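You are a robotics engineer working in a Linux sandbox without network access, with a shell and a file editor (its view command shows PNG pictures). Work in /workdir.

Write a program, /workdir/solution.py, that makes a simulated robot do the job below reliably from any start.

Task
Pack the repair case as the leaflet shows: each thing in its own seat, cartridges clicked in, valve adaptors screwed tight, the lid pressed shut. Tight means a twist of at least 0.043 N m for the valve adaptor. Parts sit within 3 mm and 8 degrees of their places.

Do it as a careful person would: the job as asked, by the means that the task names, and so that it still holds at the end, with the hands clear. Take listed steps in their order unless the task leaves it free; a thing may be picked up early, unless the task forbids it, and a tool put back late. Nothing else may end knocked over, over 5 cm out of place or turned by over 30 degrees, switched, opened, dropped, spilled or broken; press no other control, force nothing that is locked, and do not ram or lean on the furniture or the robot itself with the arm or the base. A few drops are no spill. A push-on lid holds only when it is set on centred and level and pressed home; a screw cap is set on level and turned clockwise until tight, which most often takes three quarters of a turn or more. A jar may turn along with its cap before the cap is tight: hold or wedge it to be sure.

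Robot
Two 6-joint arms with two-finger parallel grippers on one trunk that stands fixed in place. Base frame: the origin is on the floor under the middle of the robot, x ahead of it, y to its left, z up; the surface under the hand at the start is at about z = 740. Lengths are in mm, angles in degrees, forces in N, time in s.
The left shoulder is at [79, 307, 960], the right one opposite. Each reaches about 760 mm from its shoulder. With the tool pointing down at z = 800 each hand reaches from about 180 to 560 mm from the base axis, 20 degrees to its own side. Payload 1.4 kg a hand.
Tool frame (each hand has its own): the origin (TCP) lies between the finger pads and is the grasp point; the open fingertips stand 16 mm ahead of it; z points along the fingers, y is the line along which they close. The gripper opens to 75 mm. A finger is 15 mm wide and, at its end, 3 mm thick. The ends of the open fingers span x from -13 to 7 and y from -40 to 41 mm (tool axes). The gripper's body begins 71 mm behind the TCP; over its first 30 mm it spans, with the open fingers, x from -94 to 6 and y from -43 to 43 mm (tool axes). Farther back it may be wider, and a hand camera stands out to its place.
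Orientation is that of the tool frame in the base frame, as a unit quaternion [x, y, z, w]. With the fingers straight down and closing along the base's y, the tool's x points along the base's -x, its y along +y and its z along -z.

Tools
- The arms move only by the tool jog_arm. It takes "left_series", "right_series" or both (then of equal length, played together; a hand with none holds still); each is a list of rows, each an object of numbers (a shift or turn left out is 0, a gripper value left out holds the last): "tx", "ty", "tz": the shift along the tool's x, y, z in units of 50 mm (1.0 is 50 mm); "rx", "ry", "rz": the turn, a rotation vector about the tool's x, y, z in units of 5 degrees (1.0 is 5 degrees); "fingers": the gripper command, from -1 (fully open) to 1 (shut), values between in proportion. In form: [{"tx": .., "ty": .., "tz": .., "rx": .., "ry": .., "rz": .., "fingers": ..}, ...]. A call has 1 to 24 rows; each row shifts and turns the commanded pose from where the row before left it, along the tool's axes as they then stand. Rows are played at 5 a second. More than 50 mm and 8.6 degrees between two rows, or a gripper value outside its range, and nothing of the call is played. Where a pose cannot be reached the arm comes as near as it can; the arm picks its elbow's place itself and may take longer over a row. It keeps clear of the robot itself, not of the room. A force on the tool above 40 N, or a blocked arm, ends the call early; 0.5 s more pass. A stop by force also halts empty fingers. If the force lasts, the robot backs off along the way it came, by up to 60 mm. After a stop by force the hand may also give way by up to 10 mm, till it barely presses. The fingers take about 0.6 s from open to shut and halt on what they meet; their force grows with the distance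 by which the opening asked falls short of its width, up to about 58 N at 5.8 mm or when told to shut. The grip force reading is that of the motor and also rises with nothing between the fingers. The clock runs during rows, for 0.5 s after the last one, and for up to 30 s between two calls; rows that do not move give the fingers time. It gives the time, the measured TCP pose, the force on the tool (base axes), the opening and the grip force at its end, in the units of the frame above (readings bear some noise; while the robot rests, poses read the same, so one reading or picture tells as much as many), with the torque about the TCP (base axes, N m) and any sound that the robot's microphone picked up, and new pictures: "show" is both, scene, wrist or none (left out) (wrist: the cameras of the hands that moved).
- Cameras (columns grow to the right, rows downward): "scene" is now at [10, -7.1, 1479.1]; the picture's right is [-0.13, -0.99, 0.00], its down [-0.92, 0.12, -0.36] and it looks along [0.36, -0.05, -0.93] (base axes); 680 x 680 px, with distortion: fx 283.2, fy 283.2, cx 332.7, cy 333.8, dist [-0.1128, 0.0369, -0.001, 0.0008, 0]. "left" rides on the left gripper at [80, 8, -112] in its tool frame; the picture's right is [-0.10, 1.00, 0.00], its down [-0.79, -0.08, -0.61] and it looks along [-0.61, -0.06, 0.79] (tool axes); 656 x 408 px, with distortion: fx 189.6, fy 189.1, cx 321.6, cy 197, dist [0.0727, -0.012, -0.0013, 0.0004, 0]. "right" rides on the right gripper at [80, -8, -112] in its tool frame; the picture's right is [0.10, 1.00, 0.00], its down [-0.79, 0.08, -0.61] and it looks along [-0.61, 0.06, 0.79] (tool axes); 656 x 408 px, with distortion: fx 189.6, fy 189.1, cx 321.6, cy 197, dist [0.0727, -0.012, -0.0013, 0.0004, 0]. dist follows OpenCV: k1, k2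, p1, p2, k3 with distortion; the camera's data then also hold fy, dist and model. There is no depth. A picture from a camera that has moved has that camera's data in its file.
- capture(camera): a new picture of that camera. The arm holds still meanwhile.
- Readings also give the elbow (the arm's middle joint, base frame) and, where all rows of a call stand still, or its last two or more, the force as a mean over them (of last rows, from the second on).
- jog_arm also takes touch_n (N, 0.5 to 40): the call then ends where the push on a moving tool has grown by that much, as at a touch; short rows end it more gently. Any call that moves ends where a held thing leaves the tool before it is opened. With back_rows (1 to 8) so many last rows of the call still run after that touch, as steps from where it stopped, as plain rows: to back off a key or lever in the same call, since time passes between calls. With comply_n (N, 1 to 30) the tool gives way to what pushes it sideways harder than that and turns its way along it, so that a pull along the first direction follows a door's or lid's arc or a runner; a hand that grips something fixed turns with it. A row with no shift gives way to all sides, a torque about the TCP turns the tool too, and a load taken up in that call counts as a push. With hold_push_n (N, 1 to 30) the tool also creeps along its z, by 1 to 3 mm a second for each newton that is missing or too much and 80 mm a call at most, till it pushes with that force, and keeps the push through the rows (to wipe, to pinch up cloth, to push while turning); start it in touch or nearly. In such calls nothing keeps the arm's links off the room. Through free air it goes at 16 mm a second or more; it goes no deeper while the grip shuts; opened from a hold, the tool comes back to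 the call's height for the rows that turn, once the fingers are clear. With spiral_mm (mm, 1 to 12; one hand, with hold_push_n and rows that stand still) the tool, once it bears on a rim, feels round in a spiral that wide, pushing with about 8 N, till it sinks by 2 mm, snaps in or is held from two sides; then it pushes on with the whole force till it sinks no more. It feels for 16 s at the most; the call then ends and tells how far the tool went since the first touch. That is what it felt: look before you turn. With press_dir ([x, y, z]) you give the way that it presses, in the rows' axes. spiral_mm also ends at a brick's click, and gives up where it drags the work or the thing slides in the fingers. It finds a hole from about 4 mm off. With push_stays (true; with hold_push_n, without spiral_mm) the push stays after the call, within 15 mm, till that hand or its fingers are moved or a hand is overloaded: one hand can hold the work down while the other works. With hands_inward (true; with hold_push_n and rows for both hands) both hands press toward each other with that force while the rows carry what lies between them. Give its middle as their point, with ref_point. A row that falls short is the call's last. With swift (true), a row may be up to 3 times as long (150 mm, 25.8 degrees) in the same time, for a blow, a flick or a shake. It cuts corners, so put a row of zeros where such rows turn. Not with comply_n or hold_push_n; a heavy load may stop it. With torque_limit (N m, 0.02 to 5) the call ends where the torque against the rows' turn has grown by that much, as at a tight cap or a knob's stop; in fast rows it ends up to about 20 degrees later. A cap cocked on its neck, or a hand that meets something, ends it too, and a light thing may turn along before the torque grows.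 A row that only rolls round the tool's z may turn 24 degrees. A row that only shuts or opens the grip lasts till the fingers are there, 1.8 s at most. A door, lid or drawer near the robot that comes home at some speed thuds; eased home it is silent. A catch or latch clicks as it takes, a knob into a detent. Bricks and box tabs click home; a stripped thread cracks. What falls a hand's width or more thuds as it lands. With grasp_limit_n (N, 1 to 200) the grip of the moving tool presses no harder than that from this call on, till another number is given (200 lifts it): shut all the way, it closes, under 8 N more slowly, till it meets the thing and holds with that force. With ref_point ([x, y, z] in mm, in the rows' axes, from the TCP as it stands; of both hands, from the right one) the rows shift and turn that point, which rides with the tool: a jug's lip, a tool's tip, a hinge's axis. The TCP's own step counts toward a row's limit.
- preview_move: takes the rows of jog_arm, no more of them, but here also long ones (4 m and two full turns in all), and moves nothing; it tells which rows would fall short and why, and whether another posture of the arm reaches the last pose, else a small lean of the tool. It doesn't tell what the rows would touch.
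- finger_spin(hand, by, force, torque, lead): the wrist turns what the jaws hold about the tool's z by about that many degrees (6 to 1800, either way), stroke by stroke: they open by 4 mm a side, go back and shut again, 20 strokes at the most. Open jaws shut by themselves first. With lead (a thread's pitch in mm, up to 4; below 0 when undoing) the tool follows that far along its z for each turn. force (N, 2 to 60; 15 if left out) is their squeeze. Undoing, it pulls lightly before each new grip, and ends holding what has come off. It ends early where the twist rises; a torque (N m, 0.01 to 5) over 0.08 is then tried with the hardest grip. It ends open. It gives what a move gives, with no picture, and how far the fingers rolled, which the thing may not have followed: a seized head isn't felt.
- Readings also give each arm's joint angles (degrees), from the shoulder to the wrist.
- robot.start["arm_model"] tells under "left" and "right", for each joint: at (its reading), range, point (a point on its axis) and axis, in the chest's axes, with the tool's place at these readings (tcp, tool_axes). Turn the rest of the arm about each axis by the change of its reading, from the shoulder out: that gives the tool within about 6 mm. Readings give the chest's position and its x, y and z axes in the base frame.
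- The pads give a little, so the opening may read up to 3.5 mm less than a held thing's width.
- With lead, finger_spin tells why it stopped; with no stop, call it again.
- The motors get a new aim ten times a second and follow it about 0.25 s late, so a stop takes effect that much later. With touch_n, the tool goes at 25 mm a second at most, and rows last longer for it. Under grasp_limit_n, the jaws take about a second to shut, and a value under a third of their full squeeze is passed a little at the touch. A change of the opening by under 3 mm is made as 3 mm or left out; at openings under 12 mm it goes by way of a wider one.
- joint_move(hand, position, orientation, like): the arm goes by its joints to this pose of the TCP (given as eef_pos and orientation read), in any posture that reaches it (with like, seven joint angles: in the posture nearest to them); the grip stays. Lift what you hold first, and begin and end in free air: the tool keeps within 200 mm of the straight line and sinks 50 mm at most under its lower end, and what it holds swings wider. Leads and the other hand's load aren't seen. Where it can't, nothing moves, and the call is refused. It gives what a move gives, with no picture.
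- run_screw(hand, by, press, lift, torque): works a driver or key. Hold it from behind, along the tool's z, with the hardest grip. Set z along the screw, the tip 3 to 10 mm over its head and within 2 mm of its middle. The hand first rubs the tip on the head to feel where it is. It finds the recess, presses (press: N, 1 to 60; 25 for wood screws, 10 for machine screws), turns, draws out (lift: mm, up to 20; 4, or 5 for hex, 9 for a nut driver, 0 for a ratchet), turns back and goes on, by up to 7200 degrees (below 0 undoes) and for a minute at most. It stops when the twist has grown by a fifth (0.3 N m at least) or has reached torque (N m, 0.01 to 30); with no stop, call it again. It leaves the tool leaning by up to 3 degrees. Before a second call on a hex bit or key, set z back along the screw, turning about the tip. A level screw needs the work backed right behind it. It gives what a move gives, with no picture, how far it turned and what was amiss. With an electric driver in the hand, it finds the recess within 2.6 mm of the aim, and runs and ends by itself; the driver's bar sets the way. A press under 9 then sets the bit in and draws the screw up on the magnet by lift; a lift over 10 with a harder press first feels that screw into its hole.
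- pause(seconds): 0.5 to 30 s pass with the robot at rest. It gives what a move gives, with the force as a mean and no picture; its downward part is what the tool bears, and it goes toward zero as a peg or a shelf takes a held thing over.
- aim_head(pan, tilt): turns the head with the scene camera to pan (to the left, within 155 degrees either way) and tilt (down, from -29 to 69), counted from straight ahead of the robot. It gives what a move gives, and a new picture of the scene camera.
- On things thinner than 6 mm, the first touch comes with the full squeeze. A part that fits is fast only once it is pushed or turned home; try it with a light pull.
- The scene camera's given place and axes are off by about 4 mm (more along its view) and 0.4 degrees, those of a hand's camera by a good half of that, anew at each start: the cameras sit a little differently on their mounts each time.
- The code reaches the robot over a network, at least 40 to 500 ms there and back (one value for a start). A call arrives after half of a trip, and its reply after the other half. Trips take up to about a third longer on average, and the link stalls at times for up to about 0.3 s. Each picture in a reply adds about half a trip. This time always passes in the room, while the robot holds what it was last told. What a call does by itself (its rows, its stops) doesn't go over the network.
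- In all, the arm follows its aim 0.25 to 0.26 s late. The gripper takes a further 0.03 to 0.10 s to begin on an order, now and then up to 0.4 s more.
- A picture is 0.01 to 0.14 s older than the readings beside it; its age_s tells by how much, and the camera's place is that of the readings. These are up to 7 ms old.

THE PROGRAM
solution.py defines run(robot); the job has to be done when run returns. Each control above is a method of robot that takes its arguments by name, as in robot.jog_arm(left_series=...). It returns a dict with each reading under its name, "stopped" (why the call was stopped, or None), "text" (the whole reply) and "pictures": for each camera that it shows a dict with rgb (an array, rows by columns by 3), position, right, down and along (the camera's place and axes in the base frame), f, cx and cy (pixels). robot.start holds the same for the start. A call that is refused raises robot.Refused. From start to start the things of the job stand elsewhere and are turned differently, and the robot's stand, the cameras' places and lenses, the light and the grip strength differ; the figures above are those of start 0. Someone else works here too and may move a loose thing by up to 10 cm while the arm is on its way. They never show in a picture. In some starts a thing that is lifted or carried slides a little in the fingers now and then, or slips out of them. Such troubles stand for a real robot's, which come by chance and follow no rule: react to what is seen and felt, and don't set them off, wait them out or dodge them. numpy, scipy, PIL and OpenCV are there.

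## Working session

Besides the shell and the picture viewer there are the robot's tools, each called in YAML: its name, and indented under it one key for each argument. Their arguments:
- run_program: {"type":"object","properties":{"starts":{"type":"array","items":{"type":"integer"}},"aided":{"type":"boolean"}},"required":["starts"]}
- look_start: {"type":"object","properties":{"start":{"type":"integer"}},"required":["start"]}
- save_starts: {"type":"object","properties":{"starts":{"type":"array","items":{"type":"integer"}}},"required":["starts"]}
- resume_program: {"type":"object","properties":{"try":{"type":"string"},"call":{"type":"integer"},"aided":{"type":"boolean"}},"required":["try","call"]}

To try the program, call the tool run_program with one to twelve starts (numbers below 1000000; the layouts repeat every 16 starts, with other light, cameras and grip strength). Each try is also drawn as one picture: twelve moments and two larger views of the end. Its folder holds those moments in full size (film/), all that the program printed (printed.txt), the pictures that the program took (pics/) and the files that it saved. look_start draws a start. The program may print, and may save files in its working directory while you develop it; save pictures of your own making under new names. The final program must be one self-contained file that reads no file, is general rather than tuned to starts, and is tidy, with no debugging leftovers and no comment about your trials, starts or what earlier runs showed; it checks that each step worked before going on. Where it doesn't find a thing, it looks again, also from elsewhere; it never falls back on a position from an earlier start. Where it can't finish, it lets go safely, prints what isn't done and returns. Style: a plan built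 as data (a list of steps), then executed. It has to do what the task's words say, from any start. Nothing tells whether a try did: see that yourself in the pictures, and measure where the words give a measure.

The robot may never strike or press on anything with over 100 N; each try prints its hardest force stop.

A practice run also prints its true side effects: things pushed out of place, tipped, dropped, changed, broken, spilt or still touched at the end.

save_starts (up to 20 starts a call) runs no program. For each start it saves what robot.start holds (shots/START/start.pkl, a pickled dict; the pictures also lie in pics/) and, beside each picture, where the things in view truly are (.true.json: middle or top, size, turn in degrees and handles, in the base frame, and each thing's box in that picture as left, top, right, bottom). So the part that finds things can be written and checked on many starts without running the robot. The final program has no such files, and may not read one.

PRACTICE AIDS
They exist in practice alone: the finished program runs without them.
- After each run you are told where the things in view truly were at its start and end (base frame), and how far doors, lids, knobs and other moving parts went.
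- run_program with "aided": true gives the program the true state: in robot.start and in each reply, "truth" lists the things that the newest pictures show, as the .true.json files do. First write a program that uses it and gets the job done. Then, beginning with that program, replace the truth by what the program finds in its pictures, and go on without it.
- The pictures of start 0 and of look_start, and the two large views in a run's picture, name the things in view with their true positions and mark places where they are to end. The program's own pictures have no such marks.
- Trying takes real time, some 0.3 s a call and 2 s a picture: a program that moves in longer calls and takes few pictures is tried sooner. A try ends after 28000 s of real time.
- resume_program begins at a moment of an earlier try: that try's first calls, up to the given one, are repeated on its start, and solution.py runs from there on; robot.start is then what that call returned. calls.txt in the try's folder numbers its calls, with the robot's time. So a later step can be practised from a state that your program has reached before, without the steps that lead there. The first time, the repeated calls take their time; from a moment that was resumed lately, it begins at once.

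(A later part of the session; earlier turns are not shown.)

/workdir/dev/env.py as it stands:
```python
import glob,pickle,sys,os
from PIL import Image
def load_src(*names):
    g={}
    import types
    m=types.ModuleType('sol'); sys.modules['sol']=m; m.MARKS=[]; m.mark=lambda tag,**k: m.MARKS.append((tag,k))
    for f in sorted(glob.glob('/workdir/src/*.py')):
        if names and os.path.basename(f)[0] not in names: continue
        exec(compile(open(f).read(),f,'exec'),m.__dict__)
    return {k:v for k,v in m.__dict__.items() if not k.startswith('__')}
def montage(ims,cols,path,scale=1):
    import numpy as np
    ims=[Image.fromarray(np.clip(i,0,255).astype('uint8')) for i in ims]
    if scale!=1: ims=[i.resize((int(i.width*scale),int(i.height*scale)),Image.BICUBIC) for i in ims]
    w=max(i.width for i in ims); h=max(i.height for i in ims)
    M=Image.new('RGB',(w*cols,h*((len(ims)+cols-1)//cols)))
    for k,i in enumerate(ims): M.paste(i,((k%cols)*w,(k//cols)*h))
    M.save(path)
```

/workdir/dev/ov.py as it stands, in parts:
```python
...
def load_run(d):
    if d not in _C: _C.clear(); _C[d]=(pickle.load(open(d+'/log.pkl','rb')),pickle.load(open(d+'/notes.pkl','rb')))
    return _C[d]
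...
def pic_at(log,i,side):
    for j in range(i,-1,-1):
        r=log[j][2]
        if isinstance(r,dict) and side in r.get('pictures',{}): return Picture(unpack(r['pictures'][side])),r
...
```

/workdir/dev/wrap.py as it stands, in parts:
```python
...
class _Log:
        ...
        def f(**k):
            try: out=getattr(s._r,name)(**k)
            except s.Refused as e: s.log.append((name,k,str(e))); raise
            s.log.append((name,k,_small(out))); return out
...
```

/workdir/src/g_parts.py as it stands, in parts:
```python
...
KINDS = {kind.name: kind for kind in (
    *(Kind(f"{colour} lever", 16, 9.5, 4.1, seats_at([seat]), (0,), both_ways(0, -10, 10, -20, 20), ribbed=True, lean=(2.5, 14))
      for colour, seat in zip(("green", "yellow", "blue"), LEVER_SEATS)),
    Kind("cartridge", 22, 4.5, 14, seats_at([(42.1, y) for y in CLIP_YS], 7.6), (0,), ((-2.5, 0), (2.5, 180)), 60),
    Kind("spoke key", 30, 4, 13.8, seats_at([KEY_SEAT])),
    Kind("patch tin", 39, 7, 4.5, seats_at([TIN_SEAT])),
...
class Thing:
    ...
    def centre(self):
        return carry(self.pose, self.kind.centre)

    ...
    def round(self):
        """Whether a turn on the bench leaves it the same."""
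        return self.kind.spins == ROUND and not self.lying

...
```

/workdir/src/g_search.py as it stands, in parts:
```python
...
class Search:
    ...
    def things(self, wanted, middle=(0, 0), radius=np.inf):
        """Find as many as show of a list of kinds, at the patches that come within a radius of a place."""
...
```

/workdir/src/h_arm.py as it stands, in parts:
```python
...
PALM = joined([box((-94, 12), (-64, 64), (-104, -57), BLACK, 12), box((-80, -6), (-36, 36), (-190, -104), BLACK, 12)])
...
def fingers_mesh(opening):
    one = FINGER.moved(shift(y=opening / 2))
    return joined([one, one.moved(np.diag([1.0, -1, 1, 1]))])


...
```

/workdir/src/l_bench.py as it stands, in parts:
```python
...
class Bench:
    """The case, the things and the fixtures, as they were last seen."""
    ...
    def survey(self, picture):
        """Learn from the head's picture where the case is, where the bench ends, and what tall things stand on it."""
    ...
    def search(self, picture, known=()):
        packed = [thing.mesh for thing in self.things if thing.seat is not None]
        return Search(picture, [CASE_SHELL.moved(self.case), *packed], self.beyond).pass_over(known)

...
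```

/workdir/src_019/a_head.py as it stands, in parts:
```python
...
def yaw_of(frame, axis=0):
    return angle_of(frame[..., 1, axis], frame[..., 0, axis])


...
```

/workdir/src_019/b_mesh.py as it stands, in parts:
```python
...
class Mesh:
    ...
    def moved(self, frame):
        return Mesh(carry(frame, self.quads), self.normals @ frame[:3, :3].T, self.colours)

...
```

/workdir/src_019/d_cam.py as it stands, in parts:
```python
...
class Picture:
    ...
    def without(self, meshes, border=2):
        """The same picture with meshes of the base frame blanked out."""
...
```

```bash
cd /workdir; cat src/g_search.py; cat dev/wrap.py dev/y10.py dev/yrun.py dev/show.py
```

```text
# ---------------------------------------------------------------- finding things in a picture

STRANGE = 1.35
LIKELY, SURE = 0.76, 0.88
COARSE = 4


def contrast(rgb):
    """How colours differ from the bench's, with hue counting more than brightness."""
    return (np.sqrt(np.maximum(rgb, 0), dtype=np.float32) - np.sqrt(BENCH_COLOUR)) @ (TONES * np.float32([[1], [2], [2]])).T


def evened(picture):
    """The contrast of a picture against the bench, with uneven light taken out."""
    rgb = cv2.GaussianBlur(picture.rgb, (0, 0), 0.5)
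    hue = norm(contrast(rgb * BENCH_COLOUR.sum() / (rgb.sum(2, keepdims=True) + 1)))
    bare = (hue < 1.4) & (rgb[..., 1] > 45)
    for sigma in (40, 14, 9):
        ground = smoothed(rgb, (bare & ~picture.hidden).astype(np.float32) + 1e-4 * (hue < 1.4), sigma)
        result = contrast(rgb * BENCH_COLOUR / np.maximum(ground, 0.4 * BENCH_COLOUR))
        bare = grown((norm(result) > 1.5).astype(np.uint8), 1) == 0
    return result


def from_above(picture, image, z=BENCH_Z):
    """An image as a coarse map of the bench, and which of the map's places are within the picture."""
    rows, columns = np.mgrid[:MAP_SHAPE[0]:COARSE, :MAP_SHAPE[1]:COARSE]
    places = np.stack([columns + MAP_CORNER[0], rows + MAP_CORNER[1], np.full(rows.shape, z)], -1)
    return sample(image, picture.pixels(carry(inverse(picture.camera), places))), picture.frames(places)


def find_case(picture):
    """The pose of the case: of the grey oblongs with bench round them, the one that its drawing fits best."""
    colours, shown = from_above(picture, picture.rgb, BENCH_Z + FLOOR)
    hue = (colours[..., 1:].mean(2) - colours[..., 0]) / (colours.mean(2) + 10)
    grey = np.where(shown, np.clip(1 - np.abs(hue) / 0.13, -1, 1) * np.clip(colours.mean(2) / 90, 0, 1), 0).astype(np.float32)
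    grey[shown & (colours.min(2) > 170)] = -0.3
    around = np.mgrid[:1, -184:185:COARSE, -184:185:COARSE][::-1, 0].transpose(1, 2, 0)
    candidates = []
    for yaw in range(0, 180, 4):
        outside = (np.abs(carry(turn_z(-yaw), around)[..., :2]) - CASE_HALF).max(2)
        fit = cv2.filter2D(grey, -1, ((outside < 0) - 2.0 * (outside > 4) * (outside < 24)).astype(np.float32))
        _, best, _, place = cv2.minMaxLoc(fit)
        candidates.append((best, yaw, MAP_CORNER + np.multiply(place, COARSE)))
    _, yaw, place = max(candidates, key=lambda candidate: candidate[0])
    found = max((match(picture, paint_case, picture.view_of(shift(*place, BENCH_Z) @ turn_z(yaw + flip)),
                       [15, 15, 0.1, 0.05, 0.05, 6], (2.5, 1.6, 1.0, 0.7)) for flip in (0, 180)), key=lambda each: each.score)
    return picture.camera @ found.view if found.score > 0.5 else None


def filled(picture, mesh):
    """The share of a mesh's drawing where the picture does not have the bench's hue."""
    drawing = draw(picture, mesh.moved(inverse(picture.camera)))
    if drawing is None:
        return 0.5
    red, green, _ = np.moveaxis(picture.rgb[drawing.window], -1, 0)
    cover = drawing.cover * ~picture.hidden[drawing.window]
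    return 1 - ((cover * np.clip((green - red) / (green + 10) / 0.23, 0, 1)).sum() + 2) / (cover.sum() + 4)


def looks_of(kind):
    """The ways a kind may look: steel shines or not, and the tin's label points anywhere."""
    if kind.name == "patch tin":
        label = box((-17, 17), (-5, 5), (17, 19), (205, 210, 195))
        return [joined([kind.mesh, label.moved(turn_z(yaw))]) for yaw in range(0, 180, 30)]
    return [kind.mesh.polished(gain) for gain in {"spoke key": (0.7, 1, 1.45), "cartridge": (0.7, 1.2)}.get(kind.name, (1,))]


@dataclass
class Find:
    """A guess at what a patch of a picture shows: how much of its contrast that explains, and how alike the two are."""
    thing: Thing
    look: Mesh
    gain: float = 0.0
    likeness: float = 0.0


class Search:
    """Explains the patches of a picture that differ from the bench by things, the plainest first."""
    ground, level = BENCH_COLOUR, BENCH_Z

    def __init__(self, picture, known, beyond=False):
        self.picture, self.contrast = picture.without(known, 1), evened(picture)
        deck = picture.without([DECK]).hidden & ~picture.hidden
        strange, shown = from_above(picture, norm(self.contrast) * ~self.picture.hidden + 9 * deck)
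        strange = ((strange > STRANGE) | ~shown).astype(np.uint8)
        lumps, cores = (cv2.morphologyEx(strange, cv2.MORPH_OPEN, disc(radius)) for radius in (3, 10))
        labels = cv2.connectedComponents(lumps)[1]
        self.bulky = grown((np.isin(labels, labels[cores > 0]) * lumps), 1) > 0
        labels = cv2.connectedComponents(np.uint8(~self.bulky), connectivity=4)[1]
        self.top = (labels == np.bincount(labels[~self.bulky], minlength=1).argmax()) & ~(self.bulky | beyond)
        places = picture.at_height(picture.grid(), BENCH_Z)[:, :2].reshape(picture.height, picture.width, 2)
        whole_top = cv2.morphologyEx(np.uint8(self.top), cv2.MORPH_CLOSE, disc(8)) & ~(beyond | (cores > 0))
        self.on_top = sample(np.pad(whole_top, 1).astype(np.float32), (places - MAP_CORNER) / COARSE + 1) > 0.5

    def patches(self):
        """The pixels of each patch that is not explained yet."""
        strong = (norm(self.contrast) > STRANGE) & self.on_top & ~self.picture.hidden
        count, labels, boxes, _ = cv2.connectedComponentsWithStats(grown(strong.astype(np.uint8), 1))
        for label in range(1, count):
            left, top, width, height = boxes[label, :4]
            window = np.s_[top:top + height, left:left + width]
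            pixels = np.argwhere((labels[window] == label) & strong[window])[:, ::-1] + [left, top]
            if len(pixels) > 7:
                yield pixels

    def fit(self, thing, look, reach):
        """Draw a thing, and slide the drawing by up to `reach` pixels to where it explains most."""
        picture = self.picture
        drawing = draw(picture, look.moved(picture.view_of(thing.pose)), 3, 2)
        if drawing is None or drawing.cover.sum() < 4:
            return Find(thing, look)
        want = contrast(cv2.GaussianBlur(drawing.colour + (1 - drawing.cover[..., None]) * self.ground, (0, 0), 0.9))
        want -= contrast(self.ground)
        rows, columns = (np.arange(span.start - reach, span.stop + reach) for span in drawing.window)
        inside = ((rows >= 0) & (rows < picture.height))[:, None] & (columns >= 0) & (columns < picture.width)
        area = np.ix_(np.clip(rows, 0, picture.height - 1), np.clip(columns, 0, picture.width - 1))
        visible = ~picture.hidden[area] & inside
        real, weight = self.contrast[area] * visible[..., None], (visible & self.on_top[area]).astype(np.float32)
        overlap = cv2.matchTemplate(real * weight[..., None], want, cv2.TM_CCORR)
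        energy = cv2.matchTemplate(weight, (want ** 2).sum(2), cv2.TM_CCORR)
        energy = np.maximum(energy, 0.6 * (want ** 2).sum())
        scale = np.clip(overlap / energy, 0.7, 1.2)
        _, gain, _, (column, row) = cv2.minMaxLoc(scale * (2 * overlap - scale * energy))
        near = real[row:row + want.shape[0], column:column + want.shape[1]][grown(drawing.cover, 2) > 0]
        pixel = picture.pixels(carry(inverse(picture.camera), thing.centre)) + [column - reach, row - reach]
        moved = pose(picture.at_height(pixel, thing.centre[2])[0] - thing.centre) @ thing.pose
        return Find(Thing(thing.kind, moved), look, gain, overlap[row, column] / math.sqrt(energy[row, column] * (near ** 2).sum() + 1e-6))

    def best_fit(self, kind, pixels):
        """The way a kind has to lie to explain a patch best."""
        def best(thing, turns, looks, reach):
            return max((self.fit(thing.turned(turn), look, reach) for turn in turns for look in looks), key=lambda find: find.gain)

        finds = []
        for rest in kind.rests():
            centre = carry(rest, kind.centre)
            thing = Thing(kind, pose(self.picture.at_height(np.median(pixels, 0), self.level + centre[2])[0] - centre) @ rest)
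            find = best(thing, thing.headings(15 if kind.size[0] > 60 else 30), looks_of(kind), 2 + int(np.ptp(pixels, axis=0).max() / 2))
            for turns in [(0,)] if thing.round else [(0, -7, 7, 180), (0, -3, 3)]:
                find = best(find.thing, turns, [find.look], 3)
            finds.append(find)
        return max(finds, key=lambda find: find.gain)

    def pass_over(self, things):
        """Blank out known things where they show, which may be a little off where they are thought."""
        shown = [self.fit(thing, thing.kind.mesh, 10).thing for thing in things if self.picture.frames(thing.centre, -20)]
        self.picture = self.picture.without([thing.mesh for thing in shown], 4)
        return self

    def right_way_round(self, thing):
        """A long thing as it is or end for end, whichever fits the picture better."""
        return max(thing, thing.turned(180), key=lambda way: measured(
            self.picture, way.kind.mesh, way.pose, [4, 4, 0.1, 0.05, 0.05, 4], (1.6, 1.0, 0.7))[1])

    def things(self, wanted, middle=(0, 0), radius=np.inf):
        """Find as many as show of a list of kinds, at the patches that come within a radius of a place."""
        wanted, fits, found = list(wanted), {}, []
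        while True:
            choices = []
            for pixels, kind in itertools.product(self.patches(), dict.fromkeys(wanted)):
                key, places = (pixels.tobytes(), kind), self.picture.at_height(pixels[::1 + len(pixels) // 100], BENCH_Z + 8)[:, :2]
                if key not in fits and norm(places - middle[:2]).min() < radius:
                    if 0.3 * kind.span < np.ptp(places, axis=0).max() < 300:
                        fits[key] = self.best_fit(kind, pixels)
                if key in fits and fits[key].likeness > LIKELY:
                    choices.append(((fits[key].likeness > SURE, fits[key].gain * fits[key].likeness ** 2), key))
            if not choices:
                return found
            find = fits.pop(max(choices, key=lambda choice: choice[0])[1])
            mark("find", kind=find.thing.kind.name, likeness=find.likeness, place=find.thing.centre)
            find.thing = self.right_way_round(find.thing) if len(find.thing.kind.spins) == 1 else find.thing
            found.append(find)
            wanted.remove(find.thing.kind)
            self.picture = self.picture.without([find.thing.mesh])
            fits = {key: other for key, other in fits.items() if norm(other.thing.centre - find.thing.centre) > 70}


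class CaseSearch(Search):
    """Explains what differs in the case from a backdrop that shows it with the packed things."""
    ground, level = np.float32(CASE_GREY), BENCH_Z + 10

    def __init__(self, picture, backdrop, case):
        places = carry(inverse(case), picture.at_height(picture.grid(), self.level))[:, :2]
        self.picture, self.on_top = picture, (np.abs(places) < np.add(CASE_HALF, 12)).all(1).reshape(picture.hidden.shape)
        weight = np.float32(self.on_top & ~picture.hidden)
        light = (smoothed(picture.rgb, weight, 30).sum(2) + 1) / (smoothed(backdrop, weight, 30).sum(2) + 1)
        self.contrast = contrast(picture.rgb / light[..., None]) - contrast(cv2.GaussianBlur(backdrop, (0, 0), 0.8))

    def stray(self, kind):
        """The likeliest way for a thing to lie loose in the case."""
        pixels = np.argwhere(self.on_top)[:, ::-1]
        tiles = np.unique(pixels // 70, axis=0, return_inverse=True)[1].ravel()
        find = max((self.best_fit(kind, pixels[tiles == tile]) for tile in np.unique(tiles)), key=lambda find: find.gain * find.likeness ** 2)
        find.thing.astray = True
        return find




# ================= dev wrapper
import pickle as _pk, time as _tm, traceback as _tb
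def _small(r):
    if not r.get('pictures'): return r
    return {**r,'pictures':{n:{**d,'rgb':cv2.imencode('.jpg',np.ascontiguousarray(np.asarray(d['rgb'])[...,2::-1]),[cv2.IMWRITE_JPEG_QUALITY,90,cv2.IMWRITE_JPEG_SAMPLING_FACTOR,cv2.IMWRITE_JPEG_SAMPLING_FACTOR_444])[1].tobytes()} for n,d in r['pictures'].items()}}
class _Log:
    def __init__(s,r): s._r=r; s.start=r.start; s.Refused=r.Refused; s.log=[('start',{},r.start)]; s.tag=''
    def __getattr__(s,name):
        def f(**k):
            try: out=getattr(s._r,name)(**k)
            except s.Refused as e: s.log.append((name,k,str(e))); raise
            s.log.append((name,k,_small(out))); return out
        return f
NOTES=[]
def mark(tag,**k): NOTES.append((tag,len(_ROBOT.log)-1,k))
_run=run
def run(robot):
    global _ROBOT
    _ROBOT=_Log(robot); t=_tm.time()
    try: _run(_ROBOT)
    except Exception: print(_tb.format_exc()[-1500:])
    finally:
        _pk.dump(_ROBOT.log,open('log.pkl','wb')); _pk.dump(NOTES,open('notes.pkl','wb')); print('real',round(_tm.time()-t),'cpu',round(_tm.process_time()))


# ================= dev: far and near things, and a practice drop in the case
import traceback as _tb2
def run(robot):
    packer = Packer(robot); B = packer.bench; H = packer.hands
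    packer.carry_out(PLAN[0])
    def attempt(text, f, *a):
        try: ok = packer.carry_out(Step(text, f, a))
        except Exception: ok = False; print('CRASH', text, _tb2.format_exc()[-700:])
        print(text, ok, len(robot.log))
        if not ok:
            try: packer.recover(PLAN[1])
            except Exception: print('CRASH2', _tb2.format_exc()[-400:])
        mark('state', things=np.array([[list(KINDS).index(t.kind.name), *t.centre, t.seat is not None] for t in B.things]).reshape(-1, 5), case=B.case)
    def near(p, name, key):
        kind = KINDS[name]
        for _ in range(5):
            thing = max(B.loose(kind), key=key)
            if p.plan(thing, B.case @ kind.seats[0], kept_free=np.array([[0, 0, 0.]])): return
            p.draw_near(thing)
        raise Trouble('still far')
    def drop(p, name, xy, yaw):
        kind = KINDS[name]; arm = p.fetch(kind, kind.seats[0]); seat, _ = H.way_in(arm, kind.seats[0])
        H.travel(arm, B.case @ shift(*xy, 42) @ turn_z(yaw_of(seat) + yaw) @ arm.load.grasp); H.let_go(arm); H.take_stock()
    far = lambda t: reaches(t.centre).min()
    names = [n for n in ('lamp cell', 'glue pot', 'lid') if max(map(far, B.loose(KINDS[n])), default=0) > (590 if n == 'lid' else 700)]
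    for n in names: attempt('near ' + n, near, n, far)
    if len(names) == 0:
        for n, i in (('cartridge', 0), ('cartridge', 1), ('chalk', 0), ('glue pot', 0)):
            attempt('put ' + n, Packer.click_in if n == 'cartridge' else Packer.lay, n, i)
    elif names == ['lid']:
        attempt('drop', drop, 'inflator head', (20, -20), 0); attempt('put head', Packer.lay, 'inflator head', 0)
        attempt('drop', drop, 'brake pad', (-10, -15), 20); attempt('put pad', Packer.lay, 'brake pad', 0)
    elif names == ['lamp cell']:
        attempt('case', Packer.bring_case_near)
        for i in (0, 1): attempt('put cell', Packer.lay, 'lamp cell', i)
    H.head_picture()


# ================= dev: go on after failed steps
import traceback as _tb2
ONLY = None
def run(robot):
    packer = Packer(robot)
    for step in PLAN:
        if len(robot.log) > 2300: print('BUDGET', step.text); break
        if ONLY and not any(w in step.text for w in ONLY): continue
        try:
            ok = packer.carry_out(step)
            if not ok:
                print('FAILED', step.text); packer.recover(step)
        except Exception:
            print('CRASH', step.text, _tb2.format_exc()[-700:])
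            try: packer.recover(step)
            except Exception: print('CRASH2', _tb2.format_exc()[-400:])
        mark('state', things=np.array([[list(KINDS).index(t.kind.name), *t.centre, t.seat is not None] for t in packer.bench.things]).reshape(-1, 5), case=packer.bench.case)
from env import *
import numpy as np
np.set_printoptions(linewidth=220,suppress=True,precision=1)
globals().update(load_src('a'))
def f(b): return "None" if b is None else ' '.join(f'{x:.1f}'.replace('0.','.') if abs(x)<1 else f'{x:.1f}' if abs(x)<20 else f'{x:.0f}' for x in np.ravel(b))
def lines(d):
    for t,i,k in pickle.load(open(d+'/notes.pkl','rb')):
        if t in('find','lidview','seek','play','state') and '-f' not in sys.argv: continue
        if '-q' in sys.argv and (t in('over','thing','touch','load','shut') or t=='held' and k['likeness'][7]>max(.1,k['likeness'].max()-.12) or t=='case' and k['score']>.6): continue
        if t in('load','thing'): e=k['found']@inverse(k['guess']); c=k['guess'][:3,3]; s=f"{t}{i} {k['score']:.2f} [{f(np.r_[carry(e,c)-c,to_six(e)[3:]])}]"
        elif t=='done': s=f'done{i}'
        elif t=='held': L=k['likeness']; s=f"held{i} {L[7]:.2f}"+(f"/{L.max():.2f}@{L.argmax()-7}" if L.argmax()!=7 else '')
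        elif t=='case':
            if k['score']>.7 and '-v' not in sys.argv: continue
            s=f"case{i} {k['score']:.2f} [{f(k['change'])}]"
        else: s=f"{t}{i} "+' '.join((f'{a}={b}' if isinstance(b,str) or isinstance(b,list) and a!='gaps' else a*bool(b) if isinstance(b,(bool,np.bool_)) else f'{a}={f(b)}') for a,b in k.items() if not(isinstance(b,np.ndarray) and b.ndim>1) and a not in('sways','side'if t!='plan' else '','kind' if t in('height','packed') else ''))
        yield t,' '.join(s.split())
if __name__=='__main__':
    W=[w for w in sys.argv[2:] if w[0]!='-']; on=not W
    for t,s in lines(sys.argv[1]):
        if t=='begin': on=not W or any(w in s for w in W)
        if on: print(('\n' if t=='begin' else '')+s,end=' | ')
    print()
```

```bash
cd /workdir; cat src/j_calibrate.py; cat dev/ov.py; ls runs | tail -20; ls runs/023_start7 runs/023_start7/pics | head -30
```

```text
# ---------------------------------------------------------------- where the hands truly are

def find_mount(arm):
    """Correct the place of the hand's camera by where it sees the open fingers."""
    picture = arm.look(with_fingers=True)
    picture.hidden[238:] = True
    found = match(picture, painter(fingers_mesh(arm.opening), flat=True), inverse(arm.mount),
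                  [4, 4, 4, 0.01, 0.01, 0.01], (2.5, 1.5, 1.0, 0.7))
    return inverse(found.view) if found.score > 0.6 else arm.mount


def viewpoints(arm, target, terrain, count):
    """Tool poses that look at a point from postures as unlike as can be."""
    yaw, tilt, roll, aside, distance = np.array(list(itertools.product(
        range(-135, 136, 15), (-25, -10, 5, 20, 35), (-25, 0, 25), (-22, 0, 22), (240, 300, 380)))).T
    turns = turn_z(yaw) @ turn_y(-tilt) @ turn_x(roll) @ DOWN
    eyes = turns @ arm.mount @ turn_x(10) @ turn_y(aside) @ shift(z=distance)
    tools = pose(target - eyes[:, :3, 3]) @ turns
    joints = arm.solve(tools)
    fit = (joint_room(joints) > 8) & (-eyes[:, 2, 2] > 0.6) & (tools[:, 0, 3] > 260) & (tools[:, 2, 3] < 1020)
    fit[fit] = terrain.room(carry(tools[fit], np.vstack([BODY_SPOTS, finger_spots(FULL_OPENING)]))) > 50
    if not fit.any():
        return []
    tools, joints, cost = tools[fit], joints[fit], (np.abs(aside) + np.abs(roll) + np.abs(distance - 300) / 4)[fit]
    chosen = [np.argmin(cost + np.abs(joints[:, 5]) / 2)]
    while len(chosen) < count:
        apart = norm((joints[:, None] - joints[chosen]) * [1, 1, 1, 1, 1.3, 0.5]).min(1)
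        chosen.append(np.argmax(apart - 0.3 * cost))
    return list(tools[chosen])


def fit_play(arm, sightings):
    """The play of the joints, from views of one thing at nearly one posture, reached from either side."""
    def misses(play):
        places = np.array([arm.tool_at(angles - way * play / 2) @ arm.mount @ view for angles, way, view in sightings])
        apart = to_six(inverse(places[:-1]) @ places[1:]) / [0.15, 0.15, 0.15, 0.04, 0.04, 0.04]
        return np.append(apart, (play - USUAL_PLAY) / (0.8 * USUAL_PLAY + 0.001))

    return np.clip(least_squares(misses, USUAL_PLAY, loss="soft_l1").x, 0, 0.8) * (USUAL_PLAY > 0)


def fit_arms(arms, sightings, mounts, case):
    """Give the arms the offsets, chest and camera mounts that agree best with their views of the case.

    Returns the case's pose.
    """
    def apply(values):
        chest = shift(z=960) @ from_six(values[3:9]) @ shift(z=-960)
        for arm, own in zip(arms, values[9:].reshape(2, 12)):
            arm.chest, arm.frame, arm.offsets, arm.mount = chest, chest, own[:6], mounts[arm] @ from_six(own[6:])
        return case @ shift(values[0], values[1]) @ turn_z(values[2])

    def misses(scaled):
        place = apply(scaled * spread)
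        seen = np.array([arm.tool_at(angles + arm.offsets) @ arm.mount @ view for arm, angles, view in sightings])
        return np.concatenate([(to_six(inverse(place) @ seen) / [1.4, 1.4, 1.0, 0.25, 0.25, 0.3]).ravel(), scaled])

    spread = np.array([4, 4, 0.7] + [3, 3, 3, 1, 1, 1.5] + 2 * ([2.0] * 6 + [0.3, 0.3, 1.0, 0.25, 0.25, 0.25]))
    return apply(least_squares(misses, np.zeros(len(spread)), loss="soft_l1", f_scale=2.5).x * spread)


from env import *
import numpy as np, cv2
np.set_printoptions(linewidth=220,suppress=True,precision=1)
globals().update(load_src())
_C={}
def load_run(d):
    if d not in _C: _C.clear(); _C[d]=(pickle.load(open(d+'/log.pkl','rb')),pickle.load(open(d+'/notes.pkl','rb')))
    return _C[d]
def unpack(d): return {**d,'rgb':cv2.imdecode(np.frombuffer(d['rgb'],np.uint8),1)[...,::-1]} if isinstance(d['rgb'],bytes) else d
def pic_at(log,i,side):
    for j in range(i,-1,-1):
        r=log[j][2]
        if isinstance(r,dict) and side in r.get('pictures',{}): return Picture(unpack(r['pictures'][side])),r
def outline(img,P,mesh,col,Z,lo):
    Q=object.__new__(Picture); vars(Q).update(vars(P)); Q.matrix=P.matrix.copy(); Q.matrix[:2]*=Z; Q.matrix[:2,2]+=(Z-1)/2-np.array(lo)*Z; Q.height,Q.width=img.shape[:2]
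    d=draw(Q,mesh.moved(inverse(P.camera)),2,1)
    if d is None: return
    g=(d.colour.sum(2)/3+200*d.cover).astype(np.float32); e=(np.abs(cv2.Sobel(g,-1,1,0,ksize=1))+np.abs(cv2.Sobel(g,-1,0,1,ksize=1)))>22
    e=e&(d.cover>0.5)
    img[d.window][e]=0.4*img[d.window][e]+0.6*np.array(col)
def tile(P,centre,meshes,half=55,Z=3,text='',gamma=0.75):
    c=P.pixels(carry(inverse(P.camera),centre)); lo=np.clip(np.rint(c-half).astype(int),0,[P.width-2*half,P.height-2*half])
    img=cv2.resize(P.rgb[lo[1]:lo[1]+2*half,lo[0]:lo[0]+2*half],None,fx=Z,fy=Z,interpolation=cv2.INTER_CUBIC); img=255*(np.clip(img,0,255)/255)**gamma
    for m,col in meshes: outline(img,P,m,col,Z,lo)
    img=np.clip(img,0,255).astype(np.uint8); cv2.putText(img,text,(3,13),0,0.45,(255,255,0),1); return img
def tiles(d,ids,case=False,half=55,Z=3,raw=False):
    log,notes=load_run(d); out=[]
    for t,i,k in notes:
        if i in ids and 'camera' in k:
            P,r=pic_at(log,i,k['side']); P.camera=k['camera']; K=KINDS[k['kind']]
            ms=[(K.mesh.moved(k['found']),(255,0,255))]+([(CASE_MESH.moved(k['case']),(0,255,255))] if case and 'case' in k else [])
            c=carry(k['found'],K.centre)
            if raw: out.append(tile(P,c,[],half,Z,f"{t}{i}"))
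            out.append(tile(P,c,ms,half,Z,f"{t}{i} {k['score']:.2f}"))
    return out
if __name__=='__main__':
    a=sys.argv; ids=[int(x) for x in a[2:] if x.isdigit()]
    montage(tiles(a[1],ids,'case' in a,raw='raw' in a),4,'/workdir/v/ov.png')
018_start13
018_start3
018_start7
019_start0
019_start2
019_start4
019_start5
020_start12
020_start3
020_start6
020_start8
021_start1
021_start11
021_start13
021_start5
022_start7
023_start0
023_start2
023_start4
023_start7
runs/023_start7:
calls.txt
film
film.png
log.pkl
notes.pkl
pics
printed.txt
solution.py

runs/023_start7/pics:
000_left.json
000_left.png
000_right.json
000_right.png
000_scene.json
000_scene.png
009_scene.json
009_scene.png
012_left.json
012_left.png
014_left.json
014_left.png
017_left.json
017_left.png
019_left.json
019_left.png
020_left.json
020_left.png
025_left.json
```

```bash
cd /workdir/dev; cat ../runs/023_start7/printed.txt | cut -c1-200 | tail -40; python3 show.py ../runs/023_start7 -f -q | sed 's/| find[^|]*//g' | cut -c1-1500 | head -20
```

```text
put cartridge True 133
put cartridge True 227
put chalk: the fingers missed the chalk
put chalk: the chalk is not where it was
put chalk: the chalk is out of reach
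put chalk: the chalk is not where it was
put chalk: the chalk is out of reach
put chalk: the chalk is out of reach
put chalk False 398
put glue pot: the glue pot does not show
put glue pot: the glue pot does not show
put glue pot: the glue pot does not show
put glue pot: the glue pot does not show
put glue pot: the glue pot does not show
put glue pot: the glue pot does not show
put glue pot False 566
real 1512 cpu 356

begin0 kind=look round | play15 play=1.1 .0 .0 .0 .7 .0 | play39 play=.0 .0 .0 .9 1.4 .4 | seek59 finds=[] | seek61 finds=[('lamp cell', np.float32(0.94), [171.0, 478.0, 755.0])] | seek65 finds=[('lamp cell', np.float32(0.94), [171.0, 478.0, 755.0]), ('cartridge', np.float32(0.94), [197.0, -267.0, 751.0]), ('cartridge', np.float32(0.91), [178.0, -482.0, 751.0])] | seek67 finds=[('lamp cell', np.float32(0.94), [171.0, 478.0, 755.0]), ('cartridge', np.float32(0.94), [197.0, -267.0, 751.0]), ('cartridge', np.float32(0.91), [178.0, -482.0, 751.0])] | seek69 finds=[('lamp cell', np.float32(0.94), [171.0, 478.0, 755.0]), ('cartridge', np.float32(0.94), [197.0, -267.0, 751.0]), ('cartridge', np.float32(0.91), [178.0, -482.0, 751.0]), ('chalk', np.float32(0.83), [583.0, -256.0, 746.0])] | seek71 finds=[('lamp cell', np.float32(0.94), [171.0, 478.0, 755.0]), ('cartridge', np.float32(0.94), [197.0, -267.0, 751.0]), ('cartridge', np.float32(0.91), [178.0, -482.0, 751.0]), ('chalk', np.float32(0.83), [583.0, -256.0, 746.0]), ('chalk', np.float32(0.88), [326.0, -381.0, 746.0])] | seek74 finds=[('lamp cell', np.float32(0.94), [171.0, 478.0, 755.0]), ('cartridge', np.float32(0.94), [197.0, -267.0, 751.0]), ('cartridge', np.float32(0.91), [178.0, -482.0, 751.0]), ('chalk', np.float32(0.83), [583.0, -256.0, 746.0]), ('chalk', np.float32(0.88), [326.0, -381.0, 746.0])] | seek76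 finds=[('lamp cell', np.float32(0.94), [171.0, 478.0, 755.0]), ('cartridge', np.float32(0.94), [197.0, -267.0, 751.0]
begin81 kind=put cartridge | plan81 kind=cartridge cost=13.6 side=right tilt=7.5 | plan97 kind=cartridge cost=2.7 side=right direct tilt=.0 | sunk124 elbow=55 lean=.9 gaps=-14.0 -13.9 off=.7 -.3 -.2 -.8 -.1 -.0 | state132 | 
begin132 kind=put cartridge | pull132 kind=cartridge cost=84 tilt=.0 way=89 -12.5 elbow=151 | plan132 kind=lid cost=11.7 side=right tilt=.0 | pull157 kind=cartridge cost=12.1 tilt=.0 way=.1 50 elbow=67 | pin164 rise=-.0 joints=64 58 61 58 90 73 | pin166 rise=-1.1 joints=64 59 62 59 90 73 | rest170 off=-1.9 -1.0 4.0 kind=cartridge score=1.0 | pulled172 off=-.3 -5.2 3.4 kind=cartridge score=1.0 | follow176 score=.8 change=-1.5 8.9 .1 .0 .0 -.0 | seek179 finds=[('chalk', np.float32(0.8), [235.0, 165.0, 746.0])] | seek181 finds=[('chalk', np.float32(0.8), [235.0, 165.0, 746.0]), ('chalk', np.float32(0.86), [233.0, 171.0, 746.0])] | seek185 finds=[('chalk', np.float32(0.8), [235.0, 165.0, 746.0]), ('chalk', np.float32(0.86), [233.0, 171.0, 746.0])] | seek187 finds=[('chalk', np.float32(0.8), [235.0, 165.0, 746.0]), ('chalk', np.float32(0.86), [233.0, 171.0, 746.0])] | seek189 finds=[('chalk', np.float32(0.8), [235.0, 165.0, 746.0]), ('chalk', np.float32(0.86), [233.0, 171.0, 746.0]), ('chalk', np.float32(0.83), [584.0, -257.0, 746.0])] | seek191 finds=[('chalk', np.float32(0.8), [235.0, 165.0, 746.0]), ('chalk', np.float32(0.86), [233.0, 171.0, 746.0]), ('chalk', np.float32(0.83), [584.0, -257.0, 746.0])] | seek194 finds=[('chalk', np.float32(0.8), [235.0, 165.0, 746.0]), ('chalk', np.float32(0.86), [233.0, 171.0, 746.0]), ('chalk', np.float32(0.83), [584.0, -257.0, 746.0])] | seek196 finds=[('chalk', np.float32(0.8), [235.0, 165.0, 746.0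]), ('chalk', np.float32(0.86), [233.0, 171
begin226 kind=put chalk | plan226 kind=chalk cost=20.0 side=left tilt=7.5 | closed236 opening=.0 off=-.5 -1.1 .0 | trouble237 why=the fingers missed the chalk | follow241 score=.7 change=-.5 8.5 .1 .0 .0 .0 | seek244 finds=[('chalk', np.float32(0.8), [234.0, 176.0, 746.0])] | seek246 finds=[('chalk', np.float32(0.8), [234.0, 176.0, 746.0]), ('chalk', np.float32(0.84), [233.0, 178.0, 746.0])] | seek250 finds=[('chalk', np.float32(0.8), [234.0, 176.0, 746.0]), ('chalk', np.float32(0.84), [233.0, 178.0, 746.0])] | seek252 finds=[('chalk', np.float32(0.8), [234.0, 176.0, 746.0]), ('chalk', np.float32(0.84), [233.0, 178.0, 746.0])] | seek254 finds=[('chalk', np.float32(0.8), [234.0, 176.0, 746.0]), ('chalk', np.float32(0.84), [233.0, 178.0, 746.0]), ('chalk', np.float32(0.83), [583.0, -256.0, 746.0])] | seek256 finds=[('chalk', np.float32(0.8), [234.0, 176.0, 746.0]), ('chalk', np.float32(0.84), [233.0, 178.0, 746.0]), ('chalk', np.float32(0.83), [583.0, -256.0, 746.0])] | seek259 finds=[('chalk', np.float32(0.8), [234.0, 176.0, 746.0]), ('chalk', np.float32(0.84), [233.0, 178.0, 746.0]), ('chalk', np.float32(0.83), [583.0, -256.0, 746.0])] | seek261 finds=[('chalk', np.float32(0.8), [234.0, 176.0, 746.0]), ('chalk', np.float32(0.84), [233.0, 178.0, 746.0]), ('chalk', np.float32(0.83), [583.0, -256.0, 746.0])] | strays263 finds=[('chalk', np.float32(0.8), [234.0, 176.0, 746.0]), ('chalk', np.float32(0.84), [233.0, 178.0, 746.0]), ('chalk', np.float32(0.83), [583.0, -256.0, 746.0])
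begin425 kind=put glue pot | trouble425 why=the glue pot does not show | follow429 score=.7 change=-1.9 7.2 .1 .0 .0 .2 | seek431 finds=[] | seek433 finds=[] | seek437 finds=[] | seek439 finds=[] | seek441 finds=[] | seek443 finds=[] | seek446 finds=[] | seek448 finds=[] | strays450 finds=[] | strays453 finds=[] | trouble453 why=the glue pot does not show | follow457 score=.7 change=-1.9 7.0 .1 .0 .0 .1 | seek459 finds=[] | seek461 finds=[] | seek465 finds=[] | seek467 finds=[] | seek469 finds=[] | seek471 finds=[] | seek474 finds=[] | seek476 finds=[] | strays478 finds=[] | strays481 finds=[] | trouble481 why=the glue pot does not show | follow485 score=.7 change=-1.8 7.0 .1 .0 .0 .2 | seek487 finds=[] | seek489 finds=[] | seek493 finds=[] | seek495 finds=[] | seek497 finds=[] | seek499 finds=[] | seek502 finds=[] | seek504 finds=[] | strays506 finds=[] | strays509 finds=[] | trouble509 why=the glue pot does not show | follow513 score=.7 change=-1.5 7.8 .1 .0 .0 .0 | seek515 finds=[] | seek517 finds=[] | seek521 finds=[] | seek523 finds=[] | seek525 finds=[] | seek527 finds=[] | seek530 finds=[] | seek532 finds=[] | strays534 finds=[] | strays537 finds=[] | trouble537 why=the glue pot does not show | follow541 score=.7 change=-2.1 7.1 .1 .0 .0 .1 | seek543 finds=[] | seek545 finds=[] | seek549 finds=[] | seek551 finds=[] | seek553 finds=[] | seek555 finds=[] | seek558 finds=[] | seek560 finds=[] | strays562 finds=[] | strays565 finds=[] | trouble565 why=the glue pot does not
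```

View /workdir/runs/023_start7/pics/009_scene.png

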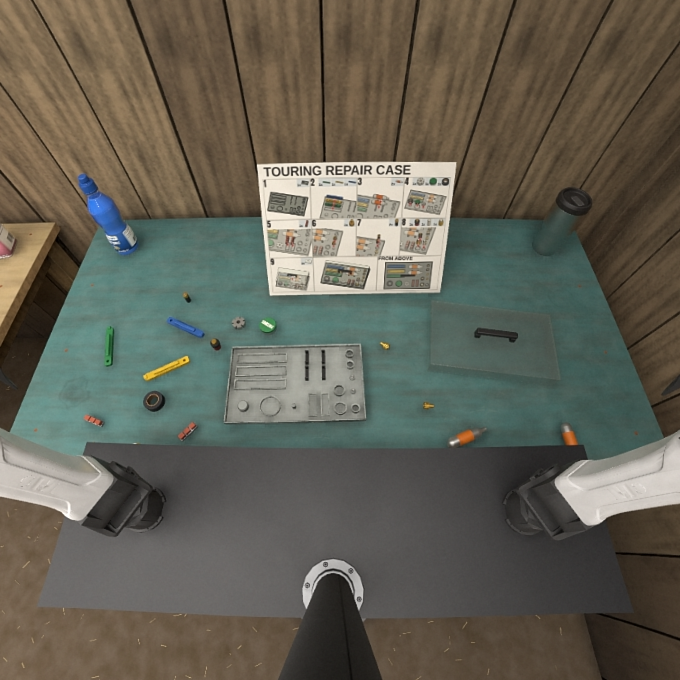

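```bash
cd /workdir/dev; cat > sk.py <<'E'
from ov import *
import json
d=sys.argv[1]; ids=[int(x) for x in sys.argv[2:]]
log,notes=load_run(d); out=[]
for t,i,k in notes:
    if t=='seek' and i in ids:
        P,r=pic_at(log,i,k['side']); P.camera=k['camera']
        img=np.clip(255*(np.clip(P.rgb,0,255)/255)**0.8,0,255).astype(np.uint8).copy()
        for th in r.get('truth',[]) or []:
            pass
        print(i,k['side'],k['camera'][:3,3].round(),k['camera'][:3,2].round(2))
        cv2.putText(img,str(i),(3,13),0,0.45,(255,255,0),1); out.append(img)
montage(out,2,'/workdir/v/ov.png')
E
python3 sk.py ../runs/023_start7 59 61 65 67; grep -A22 -i "start 7" ../truths.txt | cut -c1-400 | head -5
```

```text
59 left [ 259.  228. 1013.] [ 0.2 -0.2 -1. ]
61 left [ 255.  314. 1021.] [ 0.2  0.1 -1. ]
65 right [ 254. -315. 1021.] [ 0.2 -0.1 -1. ]
67 right [ 260. -228. 1013.] [ 0.2  0.2 -1. ]
start 7
    brake pad [217.0, 297.0, 747.0] [11.0, 42.0, 15.0] -130.0 0 [740.0, 755.0] {}
    brake pad [233.0, 508.0, 747.0] [11.0, 42.0, 15.0] 162.0 0 [740.0, 755.0] {}
    gas cartridge [190.0, -481.0, 751.0] [88.0, 22.0, 22.0] -176.0 0 [740.0, 762.0] {}
    gas cartridge [209.0, -265.0, 751.0] [88.0, 22.0, 22.0] -69.0 0 [740.0, 762.0] {}
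```

View /workdir/v/ov.png

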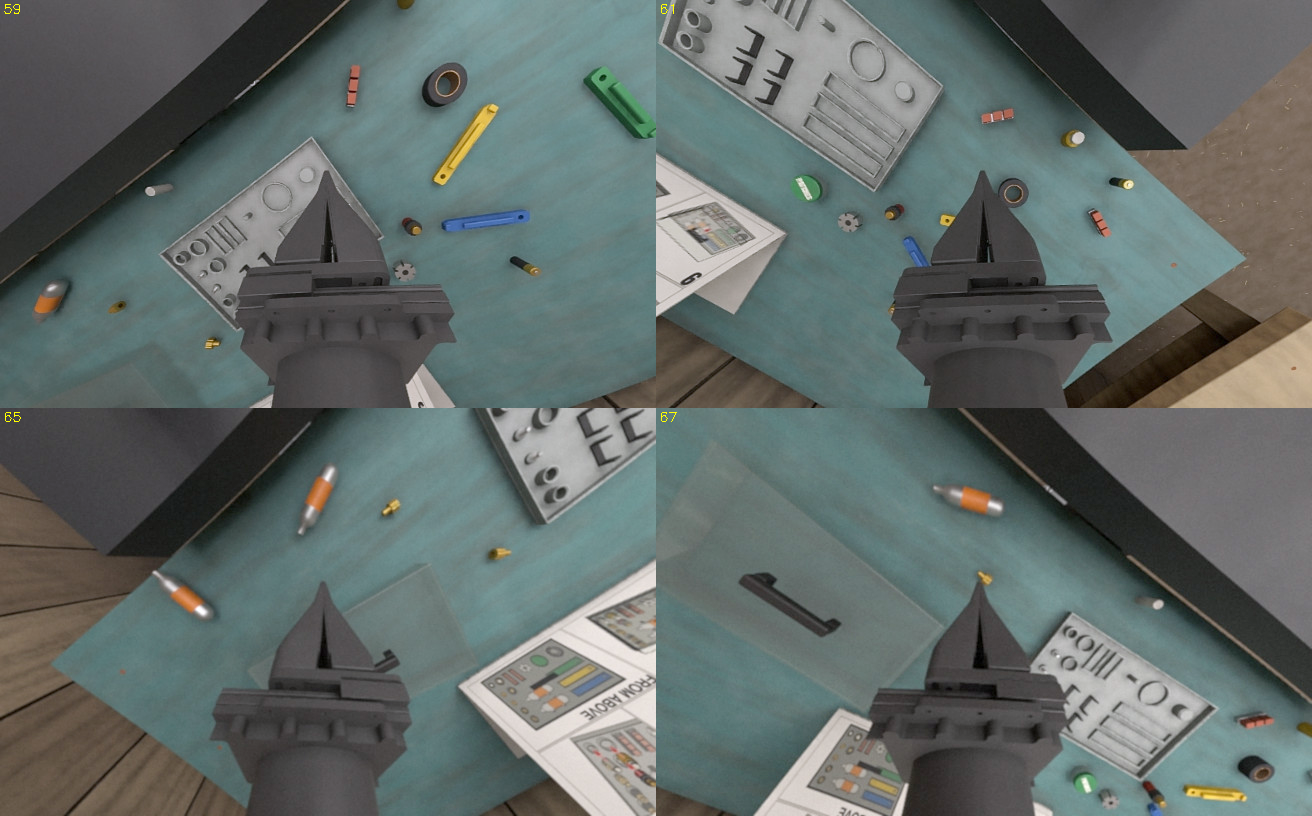

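```bash
cd /workdir/dev; cat > sk2.py <<'E'
from ov import *
import env
d=sys.argv[1]; ids=[int(x) for x in sys.argv[2:]]
log,notes=load_run(d); out=[]
j=next(i for i,l in enumerate(log) if l[0]=='aim_head')
H,_=pic_at(log,j,'scene'); B=Bench(); B.survey(H); print('head case',B.case[:3,3], yaw_of(B.case))
tr=log[0][2].get('truth'); 
print([ (t['name'],t.get('middle')) for t in tr if 'case' in t['name']] if tr else None)
for t,i,k in notes:
    if t=='seek' and i in ids:
        P,r=pic_at(log,i,k['side']); P.camera=k['camera']
        P=P.without([PALM.moved(k['tool']),fingers_mesh(0).moved(k['tool'])],1)
        S=B.search(P)
        img=np.clip(255*(np.clip(P.rgb,0,255)/255)**0.8,0,255)
        img[~S.on_top]=img[~S.on_top]*0.6+[80,0,0]; img[S.picture.hidden]=img[S.picture.hidden]*0.6+[0,0,80]
        out.append(img.astype(np.uint8))
        print(i,[(f.thing.kind.name,round(float(f.likeness),2),f.thing.centre.round()) for f in S.things([KINDS['chalk'],KINDS['glue pot']])])
montage(out,2,'/workdir/v/ov.png')
E
python3 sk2.py ../runs/023_start7 59 61 65 67
```

```text
head case [330.2  80.5 740.1] -88.34647962746877
[('repair case', None)]
59 [('glue pot', 0.9, array([ 196., -264.,  750.])), ('chalk', 0.81, array([234., 164., 746.]))]
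61 [('glue pot', 0.94, array([362., 338., 750.])), ('chalk', 0.85, array([233., 178., 746.]))]
65 [('glue pot', 0.84, array([ 192., -254.,  750.])), ('chalk', 0.9, array([ 189., -238.,  755.]))]
67 [('glue pot', 0.91, array([ 274., -198.,  750.]))]
```

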